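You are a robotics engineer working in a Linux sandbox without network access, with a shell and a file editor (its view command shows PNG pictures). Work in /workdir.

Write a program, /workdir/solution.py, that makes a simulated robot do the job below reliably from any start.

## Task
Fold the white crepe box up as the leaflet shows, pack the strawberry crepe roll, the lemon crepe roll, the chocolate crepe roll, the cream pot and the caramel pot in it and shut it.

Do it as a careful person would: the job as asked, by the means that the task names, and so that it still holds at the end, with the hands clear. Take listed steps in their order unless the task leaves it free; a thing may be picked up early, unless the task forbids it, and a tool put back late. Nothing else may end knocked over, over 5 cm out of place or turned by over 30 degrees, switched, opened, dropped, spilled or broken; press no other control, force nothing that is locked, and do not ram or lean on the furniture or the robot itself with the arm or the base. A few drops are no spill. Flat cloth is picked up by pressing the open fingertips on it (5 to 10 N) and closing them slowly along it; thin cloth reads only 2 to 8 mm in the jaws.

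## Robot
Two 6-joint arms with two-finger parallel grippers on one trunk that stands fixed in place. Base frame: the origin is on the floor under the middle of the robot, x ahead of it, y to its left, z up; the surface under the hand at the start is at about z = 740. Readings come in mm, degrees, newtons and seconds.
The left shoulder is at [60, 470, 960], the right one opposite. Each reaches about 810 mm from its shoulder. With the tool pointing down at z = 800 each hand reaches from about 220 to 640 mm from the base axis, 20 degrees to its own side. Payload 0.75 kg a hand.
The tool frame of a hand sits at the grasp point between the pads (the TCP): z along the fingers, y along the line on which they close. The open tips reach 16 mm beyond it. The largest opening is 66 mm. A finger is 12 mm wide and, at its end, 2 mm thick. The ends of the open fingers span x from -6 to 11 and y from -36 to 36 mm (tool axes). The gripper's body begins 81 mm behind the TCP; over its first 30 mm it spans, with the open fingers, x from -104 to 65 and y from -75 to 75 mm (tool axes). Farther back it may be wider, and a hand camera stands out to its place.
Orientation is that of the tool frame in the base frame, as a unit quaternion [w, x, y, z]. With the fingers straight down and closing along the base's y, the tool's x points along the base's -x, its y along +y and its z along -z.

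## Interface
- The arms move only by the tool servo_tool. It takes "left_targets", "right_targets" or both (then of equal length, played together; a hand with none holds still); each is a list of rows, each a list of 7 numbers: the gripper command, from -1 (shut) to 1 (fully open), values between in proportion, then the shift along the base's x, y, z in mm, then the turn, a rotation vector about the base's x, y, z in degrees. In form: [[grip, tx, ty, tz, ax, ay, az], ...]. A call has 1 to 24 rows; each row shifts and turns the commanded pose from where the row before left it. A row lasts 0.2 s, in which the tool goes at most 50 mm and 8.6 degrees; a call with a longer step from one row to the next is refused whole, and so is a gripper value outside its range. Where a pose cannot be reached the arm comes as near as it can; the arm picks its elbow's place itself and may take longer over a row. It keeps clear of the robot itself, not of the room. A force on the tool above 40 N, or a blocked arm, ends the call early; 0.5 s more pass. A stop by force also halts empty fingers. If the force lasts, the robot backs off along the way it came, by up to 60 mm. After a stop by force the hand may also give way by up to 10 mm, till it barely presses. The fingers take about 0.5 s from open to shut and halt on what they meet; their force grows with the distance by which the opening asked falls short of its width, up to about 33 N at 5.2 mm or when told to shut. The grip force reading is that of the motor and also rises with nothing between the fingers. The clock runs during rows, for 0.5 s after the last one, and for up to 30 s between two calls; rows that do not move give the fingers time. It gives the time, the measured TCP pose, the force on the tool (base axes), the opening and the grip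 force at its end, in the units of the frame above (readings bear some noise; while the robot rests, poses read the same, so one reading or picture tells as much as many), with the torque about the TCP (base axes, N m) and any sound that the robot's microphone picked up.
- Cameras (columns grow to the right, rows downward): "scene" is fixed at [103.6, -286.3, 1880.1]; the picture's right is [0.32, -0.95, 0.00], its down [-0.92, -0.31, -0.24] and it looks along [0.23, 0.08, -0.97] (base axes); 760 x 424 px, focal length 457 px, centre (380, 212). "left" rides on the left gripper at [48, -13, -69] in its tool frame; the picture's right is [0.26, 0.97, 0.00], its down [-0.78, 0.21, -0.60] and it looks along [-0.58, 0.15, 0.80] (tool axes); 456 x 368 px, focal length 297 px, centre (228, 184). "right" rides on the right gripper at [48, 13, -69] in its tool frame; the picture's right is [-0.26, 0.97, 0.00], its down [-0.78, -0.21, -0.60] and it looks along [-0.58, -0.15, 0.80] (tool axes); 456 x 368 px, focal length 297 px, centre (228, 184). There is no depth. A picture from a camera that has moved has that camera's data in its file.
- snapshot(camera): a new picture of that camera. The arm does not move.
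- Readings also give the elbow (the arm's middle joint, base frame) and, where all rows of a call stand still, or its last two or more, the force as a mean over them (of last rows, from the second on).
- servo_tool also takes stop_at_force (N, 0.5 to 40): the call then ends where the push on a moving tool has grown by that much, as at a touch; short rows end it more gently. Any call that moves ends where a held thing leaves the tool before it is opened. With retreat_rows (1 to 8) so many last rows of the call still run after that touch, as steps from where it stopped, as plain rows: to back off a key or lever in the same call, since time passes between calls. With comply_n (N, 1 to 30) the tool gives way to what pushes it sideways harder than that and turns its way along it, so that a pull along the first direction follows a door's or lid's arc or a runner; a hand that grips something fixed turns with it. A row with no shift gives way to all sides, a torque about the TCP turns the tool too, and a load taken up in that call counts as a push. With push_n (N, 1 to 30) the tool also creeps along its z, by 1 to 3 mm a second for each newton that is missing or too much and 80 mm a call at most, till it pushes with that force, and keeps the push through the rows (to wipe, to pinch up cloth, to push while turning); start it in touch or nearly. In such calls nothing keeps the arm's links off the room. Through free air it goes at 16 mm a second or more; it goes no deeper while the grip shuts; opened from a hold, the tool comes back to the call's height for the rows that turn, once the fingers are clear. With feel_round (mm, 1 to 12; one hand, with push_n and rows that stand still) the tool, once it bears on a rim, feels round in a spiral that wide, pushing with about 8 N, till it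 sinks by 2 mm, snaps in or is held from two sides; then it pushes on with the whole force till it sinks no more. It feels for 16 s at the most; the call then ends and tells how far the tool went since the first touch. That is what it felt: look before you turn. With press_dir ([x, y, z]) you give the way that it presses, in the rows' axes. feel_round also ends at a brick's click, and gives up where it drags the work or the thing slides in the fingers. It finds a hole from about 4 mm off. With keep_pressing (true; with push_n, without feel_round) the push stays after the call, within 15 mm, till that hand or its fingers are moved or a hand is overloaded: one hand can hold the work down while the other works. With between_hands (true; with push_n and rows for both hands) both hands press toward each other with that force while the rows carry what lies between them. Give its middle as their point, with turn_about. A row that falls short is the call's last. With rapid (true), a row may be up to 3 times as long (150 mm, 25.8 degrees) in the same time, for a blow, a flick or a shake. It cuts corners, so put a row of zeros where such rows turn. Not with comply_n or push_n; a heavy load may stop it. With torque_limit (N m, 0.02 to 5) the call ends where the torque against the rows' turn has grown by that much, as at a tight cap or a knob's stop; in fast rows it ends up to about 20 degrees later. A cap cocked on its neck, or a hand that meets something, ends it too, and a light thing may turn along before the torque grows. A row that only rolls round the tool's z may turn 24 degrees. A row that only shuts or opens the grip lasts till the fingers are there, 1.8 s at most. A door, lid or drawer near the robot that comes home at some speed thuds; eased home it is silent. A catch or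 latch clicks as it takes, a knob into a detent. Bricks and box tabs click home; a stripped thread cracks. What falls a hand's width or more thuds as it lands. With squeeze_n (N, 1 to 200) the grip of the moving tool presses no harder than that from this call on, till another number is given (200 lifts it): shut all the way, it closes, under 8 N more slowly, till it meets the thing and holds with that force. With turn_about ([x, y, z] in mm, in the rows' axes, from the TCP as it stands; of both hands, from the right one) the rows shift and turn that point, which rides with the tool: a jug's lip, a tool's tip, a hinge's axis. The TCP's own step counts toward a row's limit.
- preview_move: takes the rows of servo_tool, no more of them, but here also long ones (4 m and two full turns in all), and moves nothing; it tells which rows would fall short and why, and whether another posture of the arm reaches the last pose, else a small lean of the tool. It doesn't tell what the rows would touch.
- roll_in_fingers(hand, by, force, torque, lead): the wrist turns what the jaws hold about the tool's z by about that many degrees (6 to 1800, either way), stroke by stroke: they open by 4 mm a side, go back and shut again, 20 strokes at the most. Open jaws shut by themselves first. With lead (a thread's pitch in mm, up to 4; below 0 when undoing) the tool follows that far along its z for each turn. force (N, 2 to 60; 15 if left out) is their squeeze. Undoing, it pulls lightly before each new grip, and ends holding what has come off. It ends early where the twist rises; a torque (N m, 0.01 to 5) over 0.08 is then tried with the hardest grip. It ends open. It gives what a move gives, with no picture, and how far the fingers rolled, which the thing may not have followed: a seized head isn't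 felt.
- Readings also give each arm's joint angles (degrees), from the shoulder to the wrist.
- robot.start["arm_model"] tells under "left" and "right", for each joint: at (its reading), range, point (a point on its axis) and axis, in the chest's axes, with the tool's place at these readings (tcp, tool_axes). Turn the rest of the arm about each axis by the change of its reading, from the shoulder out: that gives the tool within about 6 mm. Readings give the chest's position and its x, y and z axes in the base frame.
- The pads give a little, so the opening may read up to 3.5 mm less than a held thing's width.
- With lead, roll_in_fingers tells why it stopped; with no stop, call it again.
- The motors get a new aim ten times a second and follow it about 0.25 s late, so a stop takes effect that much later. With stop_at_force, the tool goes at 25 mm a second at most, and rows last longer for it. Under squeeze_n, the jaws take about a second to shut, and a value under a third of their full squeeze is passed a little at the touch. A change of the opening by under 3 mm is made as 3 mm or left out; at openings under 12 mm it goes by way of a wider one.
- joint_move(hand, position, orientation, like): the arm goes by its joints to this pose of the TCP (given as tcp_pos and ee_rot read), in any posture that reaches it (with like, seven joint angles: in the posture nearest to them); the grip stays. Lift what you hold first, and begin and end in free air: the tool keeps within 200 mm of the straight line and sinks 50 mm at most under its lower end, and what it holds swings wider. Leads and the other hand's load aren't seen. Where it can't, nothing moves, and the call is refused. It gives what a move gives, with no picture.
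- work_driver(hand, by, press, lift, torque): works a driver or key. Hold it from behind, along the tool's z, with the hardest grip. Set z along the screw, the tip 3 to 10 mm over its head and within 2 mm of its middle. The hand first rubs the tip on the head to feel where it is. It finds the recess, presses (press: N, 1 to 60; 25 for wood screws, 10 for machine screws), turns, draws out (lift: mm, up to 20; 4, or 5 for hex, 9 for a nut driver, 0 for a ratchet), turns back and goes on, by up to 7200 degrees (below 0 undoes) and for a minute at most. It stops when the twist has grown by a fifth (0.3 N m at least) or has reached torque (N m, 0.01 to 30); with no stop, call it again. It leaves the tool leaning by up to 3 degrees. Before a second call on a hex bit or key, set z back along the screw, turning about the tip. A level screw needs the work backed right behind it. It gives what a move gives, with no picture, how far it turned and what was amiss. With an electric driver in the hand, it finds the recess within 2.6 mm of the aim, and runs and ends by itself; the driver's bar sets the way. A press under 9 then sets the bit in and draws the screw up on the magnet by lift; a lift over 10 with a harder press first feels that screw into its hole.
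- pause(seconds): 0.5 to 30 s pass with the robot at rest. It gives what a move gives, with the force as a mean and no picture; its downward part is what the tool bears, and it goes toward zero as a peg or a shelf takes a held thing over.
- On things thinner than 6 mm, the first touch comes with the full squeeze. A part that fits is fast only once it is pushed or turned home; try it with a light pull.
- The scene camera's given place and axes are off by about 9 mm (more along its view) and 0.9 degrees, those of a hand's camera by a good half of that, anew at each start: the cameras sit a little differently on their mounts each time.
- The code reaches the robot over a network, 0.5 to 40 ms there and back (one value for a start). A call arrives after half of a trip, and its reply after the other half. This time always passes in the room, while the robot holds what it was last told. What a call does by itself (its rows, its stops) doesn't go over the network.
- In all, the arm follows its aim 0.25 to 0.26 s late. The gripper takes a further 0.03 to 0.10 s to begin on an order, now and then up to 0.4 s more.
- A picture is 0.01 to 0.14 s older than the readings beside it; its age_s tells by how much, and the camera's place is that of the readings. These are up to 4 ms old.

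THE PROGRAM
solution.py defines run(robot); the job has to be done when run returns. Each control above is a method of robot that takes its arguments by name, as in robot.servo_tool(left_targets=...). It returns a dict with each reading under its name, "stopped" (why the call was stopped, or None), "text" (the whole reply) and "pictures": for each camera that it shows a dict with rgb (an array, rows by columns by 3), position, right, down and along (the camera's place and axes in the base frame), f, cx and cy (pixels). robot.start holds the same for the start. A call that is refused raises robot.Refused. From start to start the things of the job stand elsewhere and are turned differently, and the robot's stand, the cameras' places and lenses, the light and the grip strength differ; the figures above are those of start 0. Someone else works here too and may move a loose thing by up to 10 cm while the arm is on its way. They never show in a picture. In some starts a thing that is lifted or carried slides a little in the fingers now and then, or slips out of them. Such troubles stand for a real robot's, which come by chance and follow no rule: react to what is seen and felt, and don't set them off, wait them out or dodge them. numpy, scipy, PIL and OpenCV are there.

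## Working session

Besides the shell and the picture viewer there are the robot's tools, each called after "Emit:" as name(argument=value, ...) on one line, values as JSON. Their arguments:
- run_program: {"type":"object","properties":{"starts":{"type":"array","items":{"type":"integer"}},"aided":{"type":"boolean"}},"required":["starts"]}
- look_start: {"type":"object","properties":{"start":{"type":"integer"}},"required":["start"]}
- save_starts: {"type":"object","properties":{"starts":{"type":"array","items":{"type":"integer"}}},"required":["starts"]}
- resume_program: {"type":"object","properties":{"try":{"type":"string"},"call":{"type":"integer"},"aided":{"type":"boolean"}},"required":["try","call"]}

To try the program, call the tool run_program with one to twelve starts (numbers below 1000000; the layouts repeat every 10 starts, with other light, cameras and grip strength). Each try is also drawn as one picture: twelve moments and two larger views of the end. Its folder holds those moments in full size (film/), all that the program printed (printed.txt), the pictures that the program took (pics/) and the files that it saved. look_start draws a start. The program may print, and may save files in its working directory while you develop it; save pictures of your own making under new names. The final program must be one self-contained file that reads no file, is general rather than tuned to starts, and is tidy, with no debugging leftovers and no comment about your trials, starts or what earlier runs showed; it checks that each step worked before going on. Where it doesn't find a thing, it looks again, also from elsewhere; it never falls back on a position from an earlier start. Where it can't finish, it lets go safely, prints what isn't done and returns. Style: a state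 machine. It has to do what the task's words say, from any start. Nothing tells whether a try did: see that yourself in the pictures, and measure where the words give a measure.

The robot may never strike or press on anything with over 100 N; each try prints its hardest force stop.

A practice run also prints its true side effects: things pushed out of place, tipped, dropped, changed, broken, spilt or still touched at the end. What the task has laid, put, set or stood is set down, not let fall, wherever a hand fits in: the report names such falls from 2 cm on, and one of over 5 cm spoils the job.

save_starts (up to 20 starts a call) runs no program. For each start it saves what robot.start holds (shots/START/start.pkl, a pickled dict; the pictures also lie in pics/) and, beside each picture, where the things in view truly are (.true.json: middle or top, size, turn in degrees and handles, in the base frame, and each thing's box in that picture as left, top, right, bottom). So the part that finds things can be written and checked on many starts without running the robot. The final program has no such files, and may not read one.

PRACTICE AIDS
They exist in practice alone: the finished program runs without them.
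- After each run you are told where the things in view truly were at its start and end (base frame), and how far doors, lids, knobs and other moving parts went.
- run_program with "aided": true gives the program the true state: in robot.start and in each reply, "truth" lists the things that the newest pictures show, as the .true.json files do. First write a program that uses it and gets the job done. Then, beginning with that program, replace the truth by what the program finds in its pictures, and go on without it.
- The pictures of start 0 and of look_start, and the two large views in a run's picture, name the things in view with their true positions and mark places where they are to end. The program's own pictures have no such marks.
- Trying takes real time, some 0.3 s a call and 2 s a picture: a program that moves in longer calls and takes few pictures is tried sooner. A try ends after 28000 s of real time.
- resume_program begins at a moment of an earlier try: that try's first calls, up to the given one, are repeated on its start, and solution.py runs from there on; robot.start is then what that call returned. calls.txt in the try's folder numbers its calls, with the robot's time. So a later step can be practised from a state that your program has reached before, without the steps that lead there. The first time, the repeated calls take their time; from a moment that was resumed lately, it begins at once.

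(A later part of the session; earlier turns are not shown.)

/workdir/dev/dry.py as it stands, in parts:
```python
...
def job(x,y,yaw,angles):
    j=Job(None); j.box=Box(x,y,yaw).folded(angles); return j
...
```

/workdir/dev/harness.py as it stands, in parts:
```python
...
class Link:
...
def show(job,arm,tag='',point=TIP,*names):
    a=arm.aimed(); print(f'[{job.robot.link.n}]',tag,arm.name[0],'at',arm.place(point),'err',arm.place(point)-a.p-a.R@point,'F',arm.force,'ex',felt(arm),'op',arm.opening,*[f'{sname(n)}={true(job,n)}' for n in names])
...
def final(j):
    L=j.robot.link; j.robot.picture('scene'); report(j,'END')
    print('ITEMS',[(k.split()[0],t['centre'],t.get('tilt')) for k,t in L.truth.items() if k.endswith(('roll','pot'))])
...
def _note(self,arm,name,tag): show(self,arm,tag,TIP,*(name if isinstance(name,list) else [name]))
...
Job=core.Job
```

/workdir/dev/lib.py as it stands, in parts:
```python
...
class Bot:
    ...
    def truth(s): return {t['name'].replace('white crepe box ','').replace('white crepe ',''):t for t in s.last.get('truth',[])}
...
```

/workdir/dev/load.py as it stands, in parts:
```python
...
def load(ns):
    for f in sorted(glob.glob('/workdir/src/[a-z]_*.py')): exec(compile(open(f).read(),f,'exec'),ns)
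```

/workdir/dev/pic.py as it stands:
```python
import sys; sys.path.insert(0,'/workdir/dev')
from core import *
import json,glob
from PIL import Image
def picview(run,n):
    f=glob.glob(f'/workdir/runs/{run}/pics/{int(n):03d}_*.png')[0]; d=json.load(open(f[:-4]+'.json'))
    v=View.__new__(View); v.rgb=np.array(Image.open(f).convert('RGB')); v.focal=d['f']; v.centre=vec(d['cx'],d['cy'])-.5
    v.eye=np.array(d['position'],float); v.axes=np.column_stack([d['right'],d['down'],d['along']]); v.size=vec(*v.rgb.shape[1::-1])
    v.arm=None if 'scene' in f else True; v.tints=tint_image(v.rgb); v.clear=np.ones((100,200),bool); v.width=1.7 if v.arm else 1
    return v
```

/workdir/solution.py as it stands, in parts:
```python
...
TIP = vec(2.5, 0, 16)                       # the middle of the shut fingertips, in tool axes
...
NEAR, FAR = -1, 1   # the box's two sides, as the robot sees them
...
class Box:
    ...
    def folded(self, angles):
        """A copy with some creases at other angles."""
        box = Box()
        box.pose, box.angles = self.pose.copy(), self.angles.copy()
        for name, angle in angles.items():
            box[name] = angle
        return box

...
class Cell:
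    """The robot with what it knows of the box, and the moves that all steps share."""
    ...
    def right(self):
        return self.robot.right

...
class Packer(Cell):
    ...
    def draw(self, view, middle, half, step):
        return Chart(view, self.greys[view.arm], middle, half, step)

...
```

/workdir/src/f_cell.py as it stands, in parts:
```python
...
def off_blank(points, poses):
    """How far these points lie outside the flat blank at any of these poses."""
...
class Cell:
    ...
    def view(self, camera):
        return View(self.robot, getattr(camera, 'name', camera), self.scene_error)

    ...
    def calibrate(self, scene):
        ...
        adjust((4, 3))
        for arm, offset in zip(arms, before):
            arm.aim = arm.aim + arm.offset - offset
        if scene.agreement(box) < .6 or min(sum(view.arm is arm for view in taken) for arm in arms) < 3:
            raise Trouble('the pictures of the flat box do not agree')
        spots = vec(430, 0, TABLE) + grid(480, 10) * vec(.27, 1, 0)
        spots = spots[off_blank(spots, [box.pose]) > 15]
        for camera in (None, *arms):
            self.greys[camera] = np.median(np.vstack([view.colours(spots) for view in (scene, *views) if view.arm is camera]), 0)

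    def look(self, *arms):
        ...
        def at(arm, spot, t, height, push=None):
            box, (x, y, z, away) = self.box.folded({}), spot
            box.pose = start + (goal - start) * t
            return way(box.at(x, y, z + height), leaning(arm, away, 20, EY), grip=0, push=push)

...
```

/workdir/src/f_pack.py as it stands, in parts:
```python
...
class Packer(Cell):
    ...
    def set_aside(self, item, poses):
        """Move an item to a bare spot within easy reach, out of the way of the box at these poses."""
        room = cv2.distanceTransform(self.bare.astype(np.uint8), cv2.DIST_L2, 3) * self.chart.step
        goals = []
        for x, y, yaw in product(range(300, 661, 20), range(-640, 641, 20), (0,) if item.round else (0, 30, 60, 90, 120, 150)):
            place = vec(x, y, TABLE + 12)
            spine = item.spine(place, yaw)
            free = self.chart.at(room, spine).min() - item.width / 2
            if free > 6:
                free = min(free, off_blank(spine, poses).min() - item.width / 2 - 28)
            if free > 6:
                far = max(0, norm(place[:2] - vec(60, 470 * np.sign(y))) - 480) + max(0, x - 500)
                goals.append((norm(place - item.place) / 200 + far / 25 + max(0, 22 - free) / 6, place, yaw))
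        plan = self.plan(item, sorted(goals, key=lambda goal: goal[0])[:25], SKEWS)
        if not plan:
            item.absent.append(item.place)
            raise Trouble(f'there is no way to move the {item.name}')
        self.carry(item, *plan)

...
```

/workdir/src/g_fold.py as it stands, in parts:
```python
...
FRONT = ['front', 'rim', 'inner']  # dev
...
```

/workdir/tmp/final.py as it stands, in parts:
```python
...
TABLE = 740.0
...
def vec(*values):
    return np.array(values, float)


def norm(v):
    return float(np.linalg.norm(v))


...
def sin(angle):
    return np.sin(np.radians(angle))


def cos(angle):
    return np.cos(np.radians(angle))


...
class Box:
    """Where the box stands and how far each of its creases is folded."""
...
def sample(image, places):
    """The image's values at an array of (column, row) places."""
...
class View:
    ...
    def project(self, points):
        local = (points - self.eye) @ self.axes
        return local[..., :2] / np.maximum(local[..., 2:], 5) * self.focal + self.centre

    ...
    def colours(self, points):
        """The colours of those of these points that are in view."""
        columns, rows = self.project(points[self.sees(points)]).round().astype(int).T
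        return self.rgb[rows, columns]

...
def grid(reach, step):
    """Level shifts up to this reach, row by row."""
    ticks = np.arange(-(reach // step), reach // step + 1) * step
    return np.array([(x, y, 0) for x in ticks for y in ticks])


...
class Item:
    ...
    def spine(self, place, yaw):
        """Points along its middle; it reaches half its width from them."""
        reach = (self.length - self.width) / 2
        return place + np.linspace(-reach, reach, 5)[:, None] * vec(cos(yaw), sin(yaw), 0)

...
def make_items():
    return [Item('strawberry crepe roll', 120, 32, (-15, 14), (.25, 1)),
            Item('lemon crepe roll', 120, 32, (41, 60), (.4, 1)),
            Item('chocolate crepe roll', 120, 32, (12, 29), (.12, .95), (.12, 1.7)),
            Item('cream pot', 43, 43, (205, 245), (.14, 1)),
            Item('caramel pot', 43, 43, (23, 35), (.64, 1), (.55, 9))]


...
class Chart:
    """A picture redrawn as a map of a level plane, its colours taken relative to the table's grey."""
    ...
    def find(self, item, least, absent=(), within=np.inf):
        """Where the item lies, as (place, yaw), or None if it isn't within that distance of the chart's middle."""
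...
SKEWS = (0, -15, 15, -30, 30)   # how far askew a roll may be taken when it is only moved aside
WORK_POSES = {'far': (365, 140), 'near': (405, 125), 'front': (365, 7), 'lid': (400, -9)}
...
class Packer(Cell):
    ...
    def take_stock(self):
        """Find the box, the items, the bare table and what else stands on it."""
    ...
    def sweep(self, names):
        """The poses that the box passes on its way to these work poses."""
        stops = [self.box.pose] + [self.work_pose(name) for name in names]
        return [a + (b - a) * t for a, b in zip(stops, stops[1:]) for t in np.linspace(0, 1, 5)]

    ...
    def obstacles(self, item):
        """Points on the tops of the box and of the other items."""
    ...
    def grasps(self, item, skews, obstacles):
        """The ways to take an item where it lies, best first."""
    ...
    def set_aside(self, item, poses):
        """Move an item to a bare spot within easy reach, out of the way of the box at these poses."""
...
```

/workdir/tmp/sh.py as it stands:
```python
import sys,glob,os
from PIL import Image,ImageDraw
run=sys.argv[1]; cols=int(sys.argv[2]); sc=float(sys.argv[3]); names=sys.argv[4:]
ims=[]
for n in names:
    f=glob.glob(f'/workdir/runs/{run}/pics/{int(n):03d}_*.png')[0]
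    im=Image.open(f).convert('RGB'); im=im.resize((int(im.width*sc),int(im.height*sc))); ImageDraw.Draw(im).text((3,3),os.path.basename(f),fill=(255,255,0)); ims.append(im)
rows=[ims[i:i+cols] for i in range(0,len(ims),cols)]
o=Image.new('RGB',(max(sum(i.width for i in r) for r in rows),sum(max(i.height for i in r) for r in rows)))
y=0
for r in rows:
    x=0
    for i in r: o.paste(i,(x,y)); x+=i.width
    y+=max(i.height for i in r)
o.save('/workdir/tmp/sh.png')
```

View /workdir/tmp/sh.png

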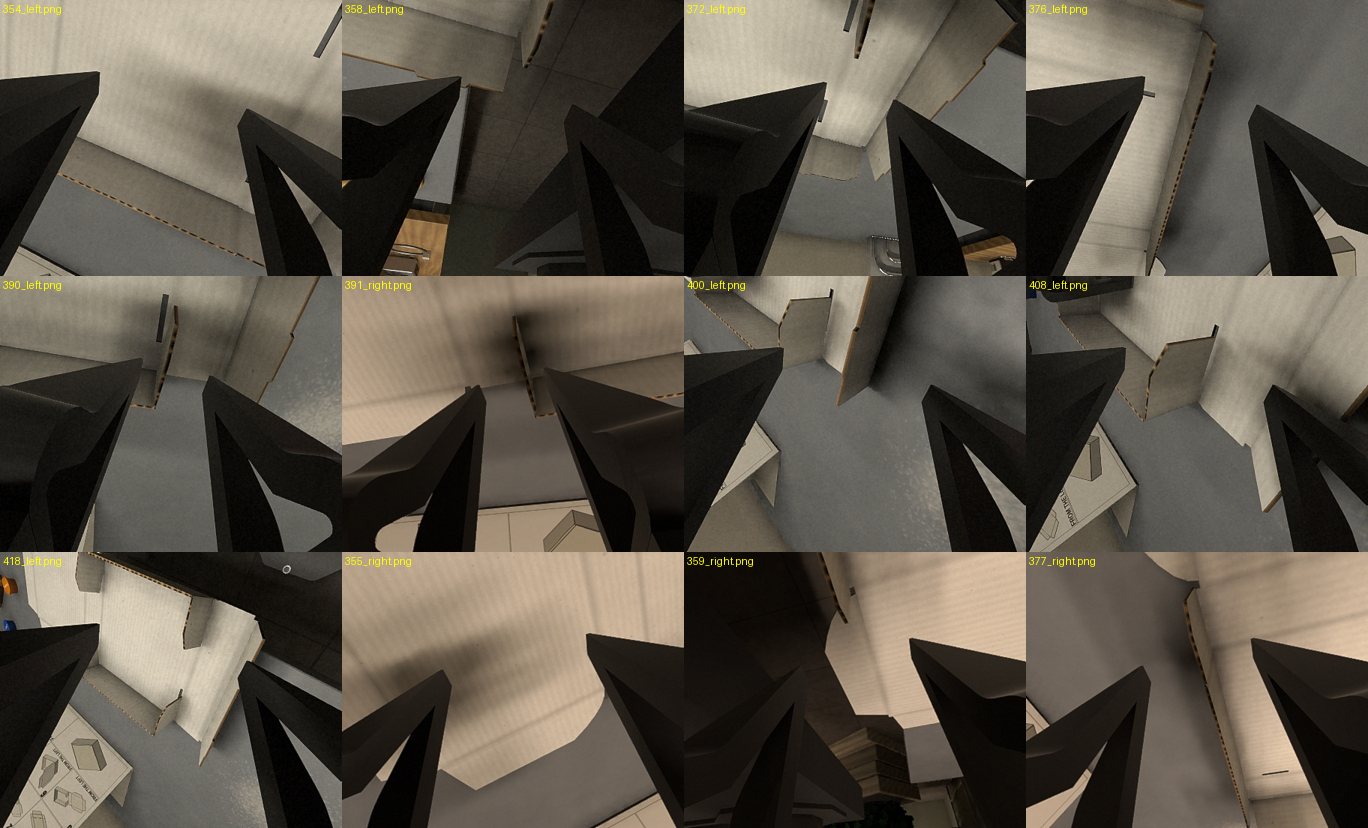

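View /workdir/runs/120_start116/film.png

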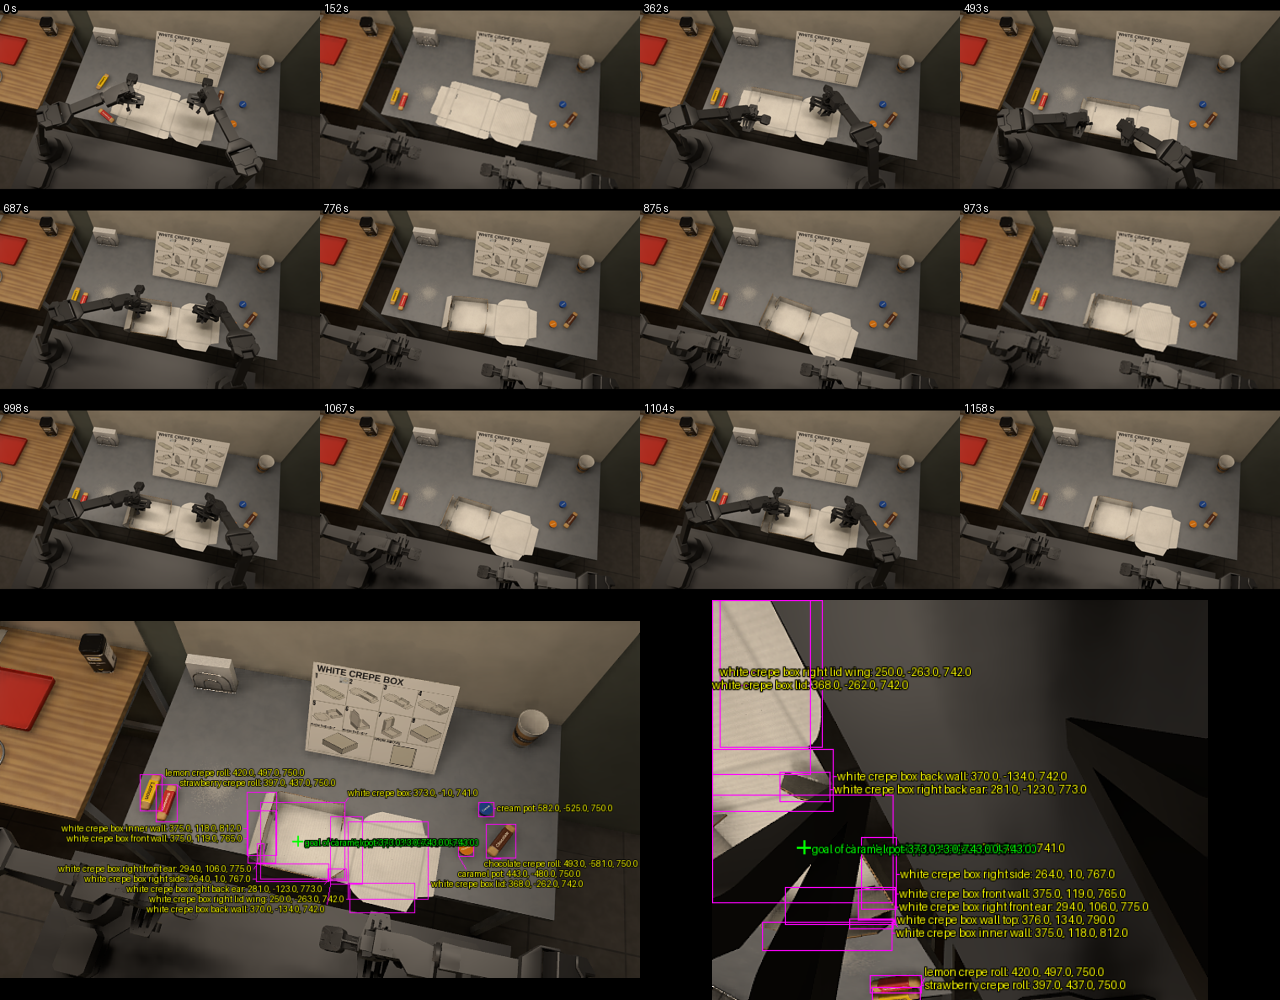

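```bash
cd /workdir && python3 tmp/sh.py 120_start116 4 .8 400 408 428 436 469 493 520 526 568 597 628 656; sed -n '388,470p' runs/120_start116/calls.txt | awk '{printf "%s:%s%s ",$1,$2,substr($4,1,2)}'
```

```text
388:581.7se 389:581.7sn 390:585.7se 391:585.7sn 392:589.6se 393:594.1se 394:595.9se 395:596.6se 396:597.3se 397:599.2se 398:600.1se 399:604.6se 400:604.7sn 401:604.7sn 402:606.6se 403:607.4se 404:608.2se 405:610.1se 406:613.6se 407:616.1se 408:616.1sn 409:616.2sn 410:617.9se 411:618.6se 412:619.4se 413:622.9se 414:624.4se 415:625.1se 416:629.2se 417:632.0se 418:634.4se 419:636.3se 420:637.8se 421:640.5se 422:641.2se 423:642.0se 424:643.9se 425:644.8se 426:646.0se 427:650.8se 428:653.2se 429:656.0se 430:658.6se 431:659.4se 432:660.9se 433:662.4se 434:663.8se 435:665.7se 436:667.2se 437:668.6se 438:673.1se 439:673.2sn 440:677.1se 441:677.2sn 442:681.2se 443:681.6sn 444:686.7se 445:686.7sn 446:686.8sn 447:688.3se 448:689.0se 449:689.8se 450:691.1se 451:692.6se 452:693.8se 453:695.2se 454:695.2sn 455:695.3sn 456:695.3sn 457:697.6se 458:699.4se 459:700.1se 460:700.8se 461:702.5se 462:703.5se 463:705.6se 464:705.6sn 465:705.7sn 466:709.4se 467:710.1se 468:710.9se 469:714.4se 470:717.1se 
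```

View /workdir/tmp/sh.png

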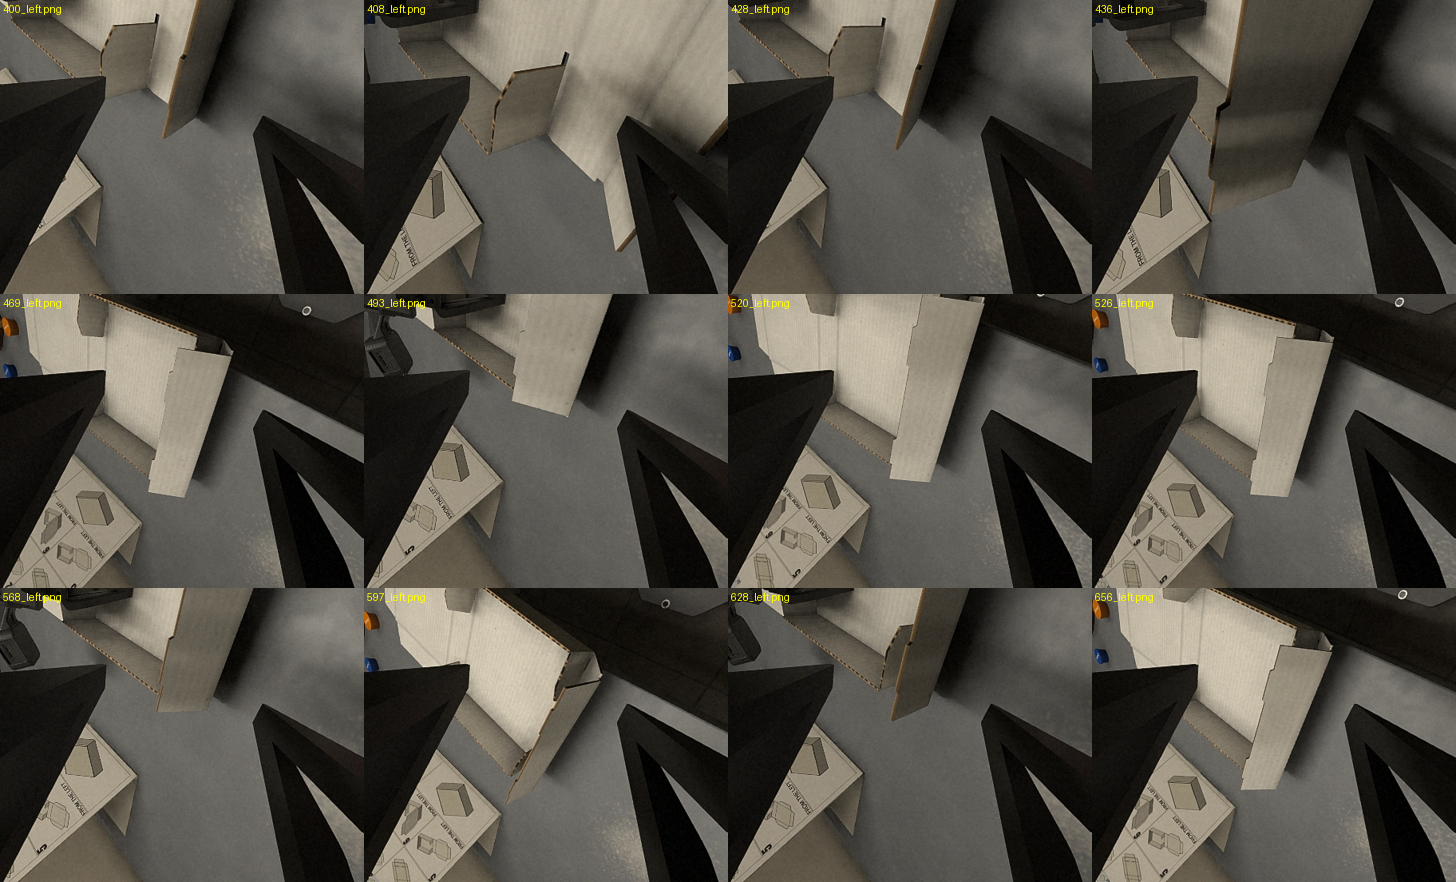

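```bash
cd /workdir && cat > tmp/t2.py <<'P'
import sys; sys.path.insert(0,'/workdir/dev')
from pic import *
run='120_start106'
b=Box(437,29,-5)
spots = vec(430, 0, TABLE) + grid(480, 10) * vec(.27, 1, 0)
spots = spots[off_blank(spots, [b.pose]) > 15]
v=picview(run,88); c=picview(run,3).colours(spots).astype(float)
old=np.median(c,0); m=c.mean(1,keepdims=True)+1; new=np.median(c/m,0)*np.median(m); print(old,new)
ch=Chart(v,new,vec(540,0,TABLE),(360,720),3)
bare=ch.bare(np.array([(x, y, 0) for x in range(340, 560, 30) for y in range(-480, 481, 30)]))
rgb=sample(v.rgb.astype(np.float32),v.project(ch.points)).astype(np.uint8); rgb[~ch.seen]=0
o=rgb.copy(); o[bare,1]=200
cv2.imwrite('/workdir/tmp/m1.png',cv2.resize(np.vstack([rgb[::-1,::-1,::-1],o[::-1,::-1,::-1]]),None,fx=2,fy=2))
P
python3 tmp/t2.py
```

```text
[128. 124. 116.] [127. 124. 118.]
```

View /workdir/tmp/m1.png

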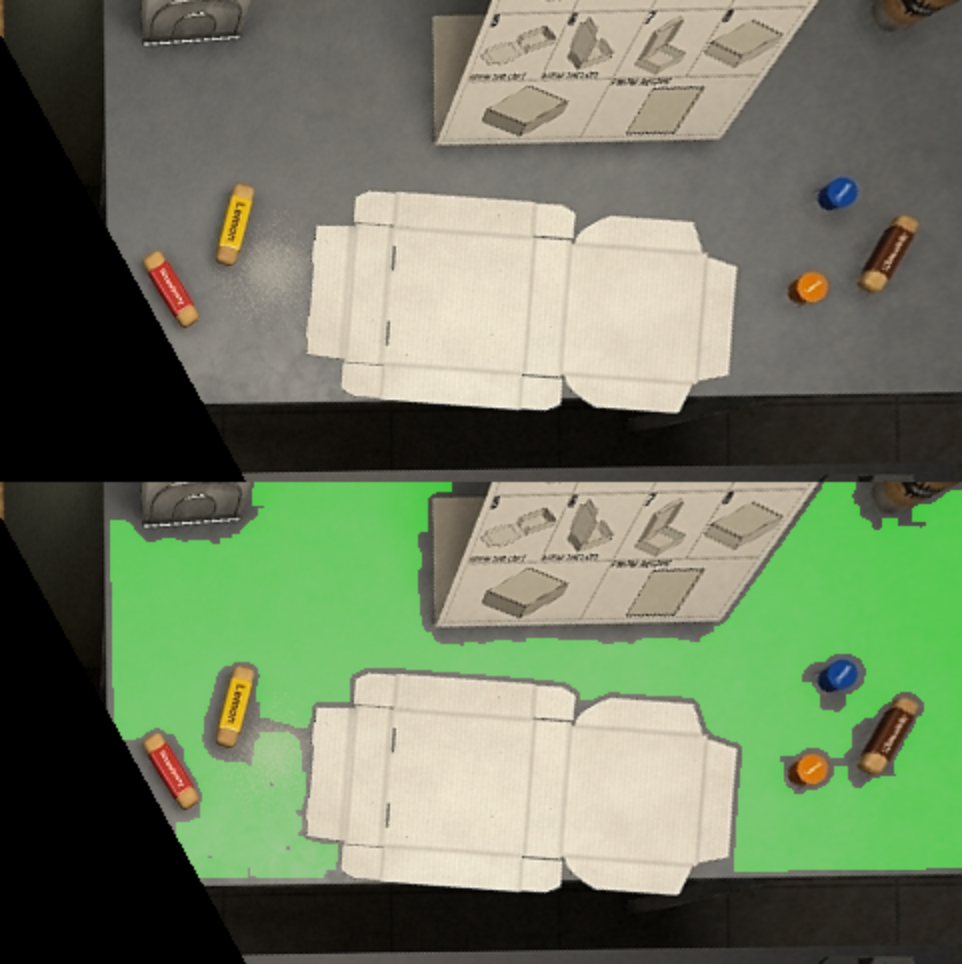

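Emit:
save_starts(starts=[200,201,202,203,204,205,206,207,208,209,210,211,212,213,214,215,216,217,218,219])

```text
shots/200: start.pkl, pics/000_scene.true.json, pics/000_right.true.json, pics/000_left.true.json
shots/201: start.pkl, pics/000_scene.true.json, pics/000_right.true.json, pics/000_left.true.json
shots/202: start.pkl, pics/000_scene.true.json, pics/000_right.true.json, pics/000_left.true.json
shots/203: start.pkl, pics/000_scene.true.json, pics/000_right.true.json, pics/000_left.true.json
shots/204: start.pkl, pics/000_scene.true.json, pics/000_right.true.json, pics/000_left.true.json
shots/205: start.pkl, pics/000_scene.true.json, pics/000_right.true.json, pics/000_left.true.json
shots/206: start.pkl, pics/000_scene.true.json, pics/000_right.true.json, pics/000_left.true.json
shots/207: start.pkl, pics/000_scene.true.json, pics/000_right.true.json, pics/000_left.true.json
shots/208: start.pkl, pics/000_scene.true.json, pics/000_right.true.json, pics/000_left.true.json
shots/209: start.pkl, pics/000_scene.true.json, pics/000_right.true.json, pics/000_left.true.json
shots/210: start.pkl, pics/000_scene.true.json, pics/000_right.true.json, pics/000_left.true.json
shots/211: start.pkl, pics/000_scene.true.json, pics/000_right.true.json, pics/000_left.true.json
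shots/212: start.pkl, pics/000_scene.true.json, pics/000_right.true.json, pics/000_left.true.json
shots/213: start.pkl, pics/000_scene.true.json, pics/000_right.true.json, pics/000_left.true.json
shots/214: start.pkl, pics/000_scene.true.json, pics/000_right.true.json, pics/000_left.true.json
shots/215: start.pkl, pics/000_scene.true.json, pics/000_right.true.json, pics/000_left.true.json
shots/216: start.pkl, pics/000_scene.true.json, pics/000_right.true.json, pics/000_left.true.json
shots/217: start.pkl, pics/000_scene.true.json, pics/000_right.true.json, pics/000_left.true.json
shots/218: start.pkl, pics/000_scene.true.json, pics/000_right.true.json, pics/000_left.true.json
shots/219: start.pkl, pics/000_scene.true.json, pics/000_right.true.json, pics/000_left.true.json
```

```bash
cd /workdir && cat > tmp/t3.py <<'P'
import sys; sys.path.insert(0,'/workdir/dev')
from dry import *
from pic import picview
v=picview('120_start106',88)
j=job(437,29,-5,{}); j.greys[None]=vec(127,124,118); j.look=lambda *a:v
j.take_stock()
for it in j.items: print(it.name,it.place,it.yaw)
it=j.items[1]; poses=j.sweep(list(WORK_POSES))
print(off_blank(it.spine(it.place,it.yaw),poses[1:]).min()-16)
obs=j.obstacles(it); G=j.grasps(it,SKEWS,obs); print(len(G),[(round(g.cost,1),g.arm.name,g.heading,g.along,g.across) for g in G[:6]])
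_plan=j.plan
def plan(item,goals,sk):
    print(len(goals),[(round(c,1),p[:2],y) for c,p,y in goals]); t=time.time(); r=_plan(item,goals,sk); print(r,time.time()-t); return r
j.plan=plan; j.carry=lambda *a:None
j.set_aside(it,poses)
P
python3 tmp/t3.py; python3 - <<'P'
import pickle,numpy as np
for s in range(200,220):
    st=pickle.load(open(f'/workdir/shots/{s}/start.pkl','rb')); print(s,np.round(st['pictures']['scene']['position']),end='; ')
P
```

```text
strawberry crepe roll [463. 465. 752.] 32.0
lemon crepe roll [559. 372. 752.] 166.0
chocolate crepe roll [ 517. -600.  752.] 150.0
cream pot [ 607. -528.  752.] 0.0
caramel pot [ 466. -483.  752.] 0.0
1.6534940219280543
146 [(np.float64(0.0), 'left', 180, 0, 0), (np.float64(0.2), 'left', 180, 10, 0), (np.float64(0.2), 'left', 180, -10, 0), (np.float64(0.6), 'left', 180, 20, 0), (np.float64(0.6), 'left', 180, -20, 0), (np.float64(1.0), 'left', 180, 0, 10)]
25 [(np.float64(4.6), array([ 380., -520.]), 120), (4.6, array([ 400., -540.]), 90), (4.6, array([ 380., -540.]), 90), (4.6, array([ 380., -540.]), 120), (4.7, array([ 360., -540.]), 90), (4.7, array([ 400., -560.]), 90), (4.7, array([ 380., -560.]), 60), (4.7, array([ 380., -560.]), 90), (4.7, array([ 380., -560.]), 120), (4.8, array([ 360., -560.]), 90), (np.float32(4.8), array([ 380., -540.]), 60), (4.8, array([ 400., -580.]), 90), (4.8, array([ 400., -580.]), 120), (4.8, array([ 380., -580.]), 60), (4.8, array([ 380., -580.]), 90), (4.8, array([ 380., -580.]), 120), (4.9, array([ 360., -580.]), 90), (4.9, array([ 400., -600.]), 90), (4.9, array([ 400., -600.]), 120), (4.9, array([ 380., -600.]), 60), (4.9, array([ 380., -600.]), 90), (4.9, array([ 380., -600.]), 120), (5.0, array([ 360., -600.]), 90), (5.0, array([ 400., -620.]), 90), (5.0, array([ 400., -620.]),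 120)]
None 0.23318052291870117
200 [ -32.  238. 2218.]; 201 [ 101.  166. 2134.]; 202 [   8. -190. 2200.]; 203 [ 164.   64. 1861.]; 204 [ 202.  172. 1831.]; 205 [ 104. -143. 1949.]; 206 [ 202.  648. 1514.]; 207 [ -18.  -40. 1842.]; 208 [ 163. -709. 1421.]; 209 [ 155. -844. 1427.]; 210 [ -69.  273. 2198.]; 211 [-2.00e+00  6.40e+01  2.11e+03]; 212 [ 1.630e+02 -1.000e+00  1.884e+03]; 213 [ 183.    9. 1870.]; 214 [ 189.    7. 1839.]; 215 [-233.  974. 1566.]; 216 [  40. -163. 2175.]; 217 [ 113. -206. 1861.]; 218 [  -7.  156. 1784.]; 219 [ 179. -270. 1854.]; Traceback (most recent call last):
  File "/workdir/tmp/t3.py", line 15, in <module>
    j.set_aside(it,poses)
    ~~~~~~~~~~~^^^^^^^^^^
  File "/workdir/src/f_pack.py", line 262, in set_aside
    raise Trouble(f'there is no way to move the {item.name}')
core.Trouble: there is no way to move the lemon crepe roll
```

```bash
cd /workdir && python3 - <<'P'
p='src/f_pack.py'; s=open(p).read()
old=s[s.index("        goals = []\n        for x, y, yaw in product(range(300, 661, 20)"):s.index("        if not plan:\n            item.absent.append")]
new='''        goals = {arm.side: [] for arm in self.robot.arms}
        for x, y, yaw in product(range(300, 661, 20), range(-640, 641, 20), (0,) if item.round else (0, 30, 60, 90, 120, 150)):
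            place, side = vec(x, y, TABLE + 12), 1 if y > 0 else -1
            spine = item.spine(place, yaw)
            free = self.chart.at(room, spine).min() - item.width / 2
            if free > 6:
                free = min(free, off_blank(spine, poses).min() - item.width / 2 - 28)
            if free > 6:
                far = max(0, norm(place[:2] - vec(60, 470 * side)) - 480) + max(0, x - 500)
                goals[side].append((norm(place - item.place) / 200 + far / 25 + max(0, 22 - free) / 6, place, yaw))
        ranked = [sorted(own, key=lambda goal: goal[0]) for own in goals.values()]
        plan = self.plan(item, [goal for own in ranked for goal in own[:20] + own[20:140:6]], SKEWS)
'''
s=s.replace(old,new); open(p,'w').write(s)
p='src/f_cell.py'; s=open(p).read()
old='''            self.greys[camera] = np.median(np.vstack([view.colours(spots) for view in (scene, *views) if view.arm is camera]), 0)
'''
new='''            colours = np.vstack([view.colours(spots) for view in (scene, *views) if view.arm is camera])
            lightness = colours.mean(1, keepdims=True) + 1
            self.greys[camera] = np.median(colours / lightness, 0) * np.median(lightness)
'''
assert old in s; s=s.replace(old,new); open(p,'w').write(s)
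P
python3 tmp/t3.py | tail -1 | cut -c1-300
cat > tmp/t1.py <<'P'
import sys; sys.path.insert(0,'/workdir/dev')
from pic import *
run='120_start112'; it=make_items()[0]
b=Box(447,-49,182)
spots = vec(430, 0, TABLE) + grid(480, 10) * vec(.27, 1, 0)
spots = spots[off_blank(spots, [b.pose]) > 15]
c=np.vstack([picview(run,n).colours(spots) for n in (10,14,19,23,28,32,37)]); m=c.mean(1,keepdims=True)+1; grey=np.median(c/m,0)*np.median(m); print(grey)
np.set_printoptions(precision=2)
for n in (44,58,50,52,65):
    v=picview(run,n); c=Chart(v,grey,vec(435,433,752),(150,150),2); f=c.find(it,.1); print(n,f,c.score)
    i,j=np.round((f[0]-c.points[0,0])[:2]/2).astype(int); d=vec(cos(f[1]),sin(f[1]))
    for t in (-48,-25,25,48):
        print('   ',t,c.hsv[i+int(round(t*d[0]/2)),j+int(round(t*d[1]/2))].round(2),end='')
    print()
P
python3 tmp/t1.py
```

```text
(Grasp(cost=np.float64(0.16021814286718467), arm=<core.Arm object at 0x7f2d69392510>, heading=180, along=10, across=0), 180, array([560., 480., 752.]), 90) 0.1881275177001953
[100.6 110.4 112.5]
44 (array([433., 431., 752.]), 38.0) 0.96761626
    -48 [34.28  0.52  1.85]    -25 [5.24 0.46 1.87]    25 [9.02 0.41 1.89]    48 [34.39  0.53  1.9 ]
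58 (array([433., 431., 752.]), 38.0) 0.9781214
    -48 [34.29  0.51  1.96]    -25 [4.59 0.45 1.98]    25 [9.09 0.36 2.  ]    48 [34.37  0.53  1.98]
50 (array([451., 427., 752.]), 36.0) 0.9716855
    -48 [34.48  0.52  2.02]    -25 [4.14 0.7  1.93]    25 [3.84 0.7  1.9 ]    48 [31.67  0.54  2.08]
52 (array([445., 427., 752.]), 38.0) 0.9866395
    -48 [34.87  0.5   2.21]    -25 [4.99 0.45 2.15]    25 [4.5  0.64 2.01]    48 [35.44  0.52  2.16]
65 (array([445., 427., 752.]), 38.0) 0.99009454
    -48 [34.75  0.5   2.21]    -25 [4.73 0.45 2.13]    25 [3.94 0.69 2.03]    48 [35.38  0.52  2.18]
```

```bash
cd /workdir && cat dev/load.py; cat > tmp/half.py <<'P'
import sys; sys.path.insert(0,'/workdir/dev')
from harness import *
import harness
MORE=[('side',NEAR),('side',FAR),('front ear',NEAR),('front ear',FAR)]
def note(self,arm,name,tag):
    if name==FRONT:
        v=self.view(self.left); cv2.imwrite(f'note_{self.robot.link.n:04d}_{tag.split()[0]}.jpg',draw(v,self.box.folded({'front':90,'rim':85,'inner':94})))
        show(self,arm,tag,TIP,*FRONT,*MORE); T=self.robot.link.truth['box']; print('       box',T.get('centre'),T.get('tilt'),T.get('yaw'),'clicks',self.robot.clicks, 'R',self.right.place(),self.right.force)
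    else: harness._note(self,arm,name,tag)
Cell.note=note
_s=core.Job.step
def step(self,state):
    if state=='lid_edges' or self.robot.time>860: return 'done'
    return _s(self,state)
core.Job.step=step
@experiment
def run(robot):
    j=Job(Link(robot)); j.run(); final(j)
P
cp solution.py old/final120.py; cp tmp/half.py solution.py
```

```text
import glob,os
def source():
    return '\n\n'.join(open(f).read() for f in sorted(glob.glob('/workdir/src/[a-z]_*.py')))
def load(ns):
    for f in sorted(glob.glob('/workdir/src/[a-z]_*.py')): exec(compile(open(f).read(),f,'exec'),ns)
```

Emit:
run_program(starts=[116,106,112,108,206,208,209,215,201,216], aided=true)

```text
start 116: the program ran to its end; ended at 633 s after 428 calls; force stops 0; side effects: none; picture: runs/122_start116/film.png
truly, at the start (base frame, mm): white crepe box middle [437.0, 29.0, 741.0], turned 175.0 degrees; strawberry crepe roll middle [337.0, 269.0, 750.0], turned 62.0 degrees; white crepe box inside top [437.0, 28.0, 743.0], turned 175.0 degrees; lemon crepe roll middle [553.0, 361.0, 750.0], turned 165.0 degrees; chocolate crepe roll middle [591.0, -385.0, 750.0], turned -9.0 degrees; cream pot middle [582.0, -525.0, 750.0], turned -39.0 degrees; caramel pot middle [443.0, -480.0, 750.0], turned -56.0 degrees; white crepe box lid middle [414.0, -231.0, 741.0], turned to 0.0 degrees (shut 90.0, open 0.0); white crepe box lid flap middle [403.0, -354.0, 741.0], turned to 0.0 degrees (shut 90.0, open 0.0); white crepe box right lid wing middle [296.0, -224.0, 741.0], turned to 0.0 degrees (shut 90.0, open 0.0); white crepe box right side middle [310.0, 41.0, 741.0], turned to 0.0 degrees (shut 90.0, open 0.0); white crepe box right front ear middle [322.0, 173.0,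 741.0], turned to -0.0 degrees (shut 90.0, open 0.0); white crepe box left lid wing middle [531.0, -245.0, 741.0], turned to 0.0 degrees (shut 90.0, open 0.0); white crepe box back wall middle [425.0, -104.0, 741.0], turned to -0.0 degrees (shut 90.0, open 0.0); white crepe box front wall middle [449.0, 162.0, 741.0], turned to -0.0 degrees (shut 90.0, open 0.0); white crepe box wall top middle [452.0, 192.0, 741.0], turned to -0.0 degrees (shut 90.0, open 0.0)
truly, at the end (base frame, mm): white crepe box middle [371.0, 8.0, 742.0], turned 179.0 degrees; strawberry crepe roll middle [395.0, 437.0, 750.0], turned -179.0 degrees; white crepe box inside top [371.0, 7.0, 743.0], turned 179.0 degrees; lemon crepe roll middle [410.0, 497.0, 750.0], turned -180.0 degrees; chocolate crepe roll middle [460.0, -564.0, 750.0], turned -180.0 degrees; cream pot middle [582.0, -525.0, 750.0], turned -39.0 degrees; caramel pot middle [443.0, -480.0, 750.0], turned -56.0 degrees; white crepe box right lid wing middle [247.0, -254.0, 742.0], turned to 0.2 degrees (shut 90.0, open 0.0); white crepe box right back ear middle [296.0, -96.0, 769.0], turned to 84.1 degrees (shut 90.0, open 0.0); white crepe box right side middle [269.0, 11.0, 768.0], turned to 89.1 degrees (shut 90.0, open 0.0); white crepe box wall top middle [373.0, 112.0, 795.0], turned to 86.2 degrees (shut 90.0, open 0.0); white crepe box lid middle [365.0, -253.0, 741.0], turned to 0.1 degrees (shut 90.0, open 0.0); white crepe box front wall middle [373.0, 115.0, 768.0], turned to 89.5 degrees (shut 90.0, open 0.0); white crepe box inner wall middle [373.0, 108.0, 769.0], turned to 93.0 degrees (shut 90.0, open 0.0); white crepe box lid flap middle [363.0, -376.0, 742.0], turned to 0.2 degrees (shut 90.0, open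 0.0); white crepe box back wall middle [368.0, -125.0, 742.0], turned to -0.1 degrees (shut 90.0, open 0.0)
truly, parts that move: white crepe box lid turns from 90 (shut) to 0 (open) degrees: 0 at the start, -0.1 to 0.1 on the way, 0.1 at the end; white crepe box lid flap turns from 90 (shut) to 0 (open) degrees: 0 at the start, 0 to 0.3 on the way, 0.2 at the end; white crepe box right lid wing turns from 90 (shut) to 0 (open) degrees: 0 at the start, 0 to 0.2 on the way, 0.2 at the end; white crepe box right side turns from 90 (shut) to 0 (open) degrees: 0 at the start, 0 to 135 on the way, 89.1 at the end; white crepe box right front ear turns from 90 (shut) to 0 (open) degrees: -0 at the start, -1.1 to 157.9 on the way, 89.6 at the end; white crepe box left lid wing turns from 90 (shut) to 0 (open) degrees: 0 at the start, 0 to 1.3 on the way, 1.2 at the end; white crepe box back wall turns from 90 (shut) to 0 (open) degrees: -0 at the start, -1.3 to 0.8 on the way, -0.1 at the end; white crepe box front wall turns from 90 (shut) to 0 (open) degrees: -0 at the start, -0.2 to 90.5 on the way, 89.5 at the end

start 106: the program ran to its end; ended at 564 s after 371 calls; force stops 0; side effects: none; picture: runs/122_start106/film.png
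truly, at the start (base frame, mm): white crepe box middle [437.0, 29.0, 741.0], turned 175.0 degrees; strawberry crepe roll middle [337.0, 269.0, 750.0], turned 62.0 degrees; white crepe box inside top [437.0, 28.0, 743.0], turned 175.0 degrees; lemon crepe roll middle [553.0, 361.0, 750.0], turned 165.0 degrees; chocolate crepe roll middle [591.0, -385.0, 750.0], turned -9.0 degrees; cream pot middle [582.0, -525.0, 750.0], turned -39.0 degrees; caramel pot middle [443.0, -480.0, 750.0], turned -56.0 degrees; white crepe box lid middle [414.0, -231.0, 741.0], turned to 0.0 degrees (shut 90.0, open 0.0); white crepe box lid flap middle [403.0, -354.0, 741.0], turned to 0.0 degrees (shut 90.0, open 0.0); white crepe box right side middle [310.0, 41.0, 741.0], turned to 0.0 degrees (shut 90.0, open 0.0); white crepe box right lid wing middle [296.0, -224.0, 741.0], turned to 0.0 degrees (shut 90.0, open 0.0); white crepe box left lid wing middle [531.0, -245.0, 741.0], turned to 0.0 degrees (shut 90.0, open 0.0); white crepe box right back ear middle [298.0, -91.0, 741.0], turned to 0.0 degrees (shut 90.0, open 0.0); white crepe box right front ear middle [322.0, 173.0, 741.0], turned to -0.0 degrees (shut 90.0, open 0.0); white crepe box back wall middle [425.0, -104.0, 741.0], turned to -0.0 degrees (shut 90.0, open 0.0); white crepe box front wall middle [449.0, 162.0, 741.0], turned to -0.0 degrees (shut 90.0, open 0.0)
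truly, at the end (base frame, mm): white crepe box middle [371.0, 8.0, 742.0], turned 179.0 degrees; strawberry crepe roll middle [455.0, 456.0, 750.0], turned -149.0 degrees; white crepe box inside top [371.0, 6.0, 743.0], turned 179.0 degrees; lemon crepe roll middle [575.0, 462.0, 750.0], turned 121.0 degrees; chocolate crepe roll middle [492.0, -601.0, 750.0], turned -30.0 degrees; cream pot middle [582.0, -525.0, 750.0], turned -39.0 degrees; caramel pot middle [443.0, -480.0, 750.0], turned -56.0 degrees; white crepe box right lid wing middle [249.0, -255.0, 742.0], turned to 0.1 degrees (shut 90.0, open 0.0); white crepe box right back ear middle [297.0, -98.0, 768.0], turned to 83.7 degrees (shut 90.0, open 0.0); white crepe box right side middle [269.0, 9.0, 768.0], turned to 89.1 degrees (shut 90.0, open 0.0); white crepe box wall top middle [372.0, 111.0, 795.0], turned to 86.5 degrees (shut 90.0, open 0.0); white crepe box lid middle [367.0, -254.0, 741.0], turned to 0.0 degrees (shut 90.0, open 0.0); white crepe box front wall middle [372.0, 115.0, 768.0], turned to 89.5 degrees (shut 90.0, open 0.0); white crepe box inner wall middle [372.0, 107.0, 769.0], turned to 92.7 degrees (shut 90.0, open 0.0); white crepe box back wall middle [369.0, -126.0, 742.0], turned to -0.0 degrees (shut 90.0, open 0.0); white crepe box lid flap middle [365.0, -377.0, 742.0], turned to 0.1 degrees (shut 90.0, open 0.0)
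truly, parts that move: white crepe box lid turns from 90 (shut) to 0 (open) degrees: 0 at the start, -0.1 to 0.1 on the way, 0 at the end; white crepe box lid flap turns from 90 (shut) to 0 (open) degrees: 0 at the start, 0 to 0.1 on the way, 0.1 at the end; white crepe box right side turns from 90 (shut) to 0 (open) degrees: 0 at the start, 0 to 139.6 on the way, 89.1 at the end; white crepe box right lid wing turns from 90 (shut) to 0 (open) degrees: 0 at the start, 0 to 0.1 on the way, 0.1 at the end; white crepe box left lid wing turns from 90 (shut) to 0 (open) degrees: 0 at the start, 0 to 0.5 on the way, 0.5 at the end; white crepe box right back ear turns from 90 (shut) to 0 (open) degrees: 0 at the start, -1 to 158.7 on the way, 83.7 at the end; white crepe box right front ear turns from 90 (shut) to 0 (open) degrees: -0 at the start, -7.6 to 156.6 on the way, 89.6 at the end; white crepe box back wall turns from 90 (shut) to 0 (open) degrees: -0 at the start, -0.5 to 0.5 on the way, -0 at the end

start 112: the program ran to its end; ended at 742 s after 532 calls; force stops 0; side effects: none; picture: runs/122_start112/film.png
truly, at the start (base frame, mm): white crepe box middle [447.0, -49.0, 741.0], turned 2.0 degrees; strawberry crepe roll middle [435.0, 433.0, 750.0], turned -143.0 degrees; white crepe box inside top [447.0, -47.0, 743.0], turned 2.0 degrees; lemon crepe roll middle [591.0, 417.0, 750.0], turned -131.0 degrees; chocolate crepe roll middle [347.0, -393.0, 750.0], turned -29.0 degrees; cream pot middle [344.0, -538.0, 750.0], turned 166.0 degrees; caramel pot middle [474.0, -521.0, 750.0], turned -147.0 degrees; white crepe box left back ear middle [314.0, 79.0, 741.0], turned to 0.0 degrees (shut 90.0, open 0.0); white crepe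 box inner wall middle [455.0, -241.0, 741.0], turned to 0.0 degrees (shut 90.0, open 0.0); white crepe box left front ear middle [325.0, -186.0, 741.0], turned to -0.0 degrees (shut 90.0, open 0.0); white crepe box left side middle [319.0, -54.0, 741.0], turned to 0.0 degrees (shut 90.0, open 0.0); white crepe box wall top middle [454.0, -212.0, 741.0], turned to -0.0 degrees (shut 90.0, open 0.0); white crepe box front wall middle [453.0, -182.0, 741.0], turned to -0.0 degrees (shut 90.0, open 0.0); white crepe box back wall middle [442.0, 85.0, 741.0], turned to -0.0 degrees (shut 90.0, open 0.0); white crepe box left lid wing middle [319.0, 212.0, 741.0], turned to 0.0 degrees (shut 90.0, open 0.0); white crepe box lid middle [437.0, 213.0, 741.0], turned to 0.0 degrees (shut 90.0, open 0.0)
truly, at the end (base frame, mm): white crepe box middle [374.0, -19.0, 742.0], turned -1.0 degrees; strawberry crepe roll middle [382.0, 515.0, 750.0], turned 30.0 degrees; white crepe box inside top [374.0, -18.0, 743.0], turned -1.0 degrees; lemon crepe roll middle [507.0, 499.0, 750.0], turned -149.0 degrees; chocolate crepe roll middle [442.0, -464.0, 750.0], turned 30.0 degrees; cream pot middle [344.0, -538.0, 750.0], turned 166.0 degrees; caramel pot middle [474.0, -521.0, 750.0], turned -147.0 degrees; white crepe box left lid wing middle [259.0, 247.0, 742.0], turned to 0.2 degrees (shut 90.0, open 0.0); white crepe box left back ear middle [302.0, 89.0, 769.0], turned to 82.1 degrees (shut 90.0, open 0.0); white crepe box lid middle [377.0, 242.0, 741.0], turned to 0.1 degrees (shut 90.0, open 0.0); white crepe box lid flap middle [378.0, 366.0, 742.0], turned to 0.2 degrees (shut 90.0, open 0.0); white crepe box wall top middle [373.0, -123.0, 795.0], turned to 87.1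 degrees (shut 90.0, open 0.0); white crepe box back wall middle [375.0, 114.0, 742.0], turned to -0.1 degrees (shut 90.0, open 0.0); white crepe box left side middle [272.0, -18.0, 768.0], turned to 89.1 degrees (shut 90.0, open 0.0); white crepe box front wall middle [373.0, -126.0, 768.0], turned to 89.5 degrees (shut 90.0, open 0.0); white crepe box right back ear middle [448.0, 86.0, 769.0], turned to 83.8 degrees (shut 90.0, open 0.0)
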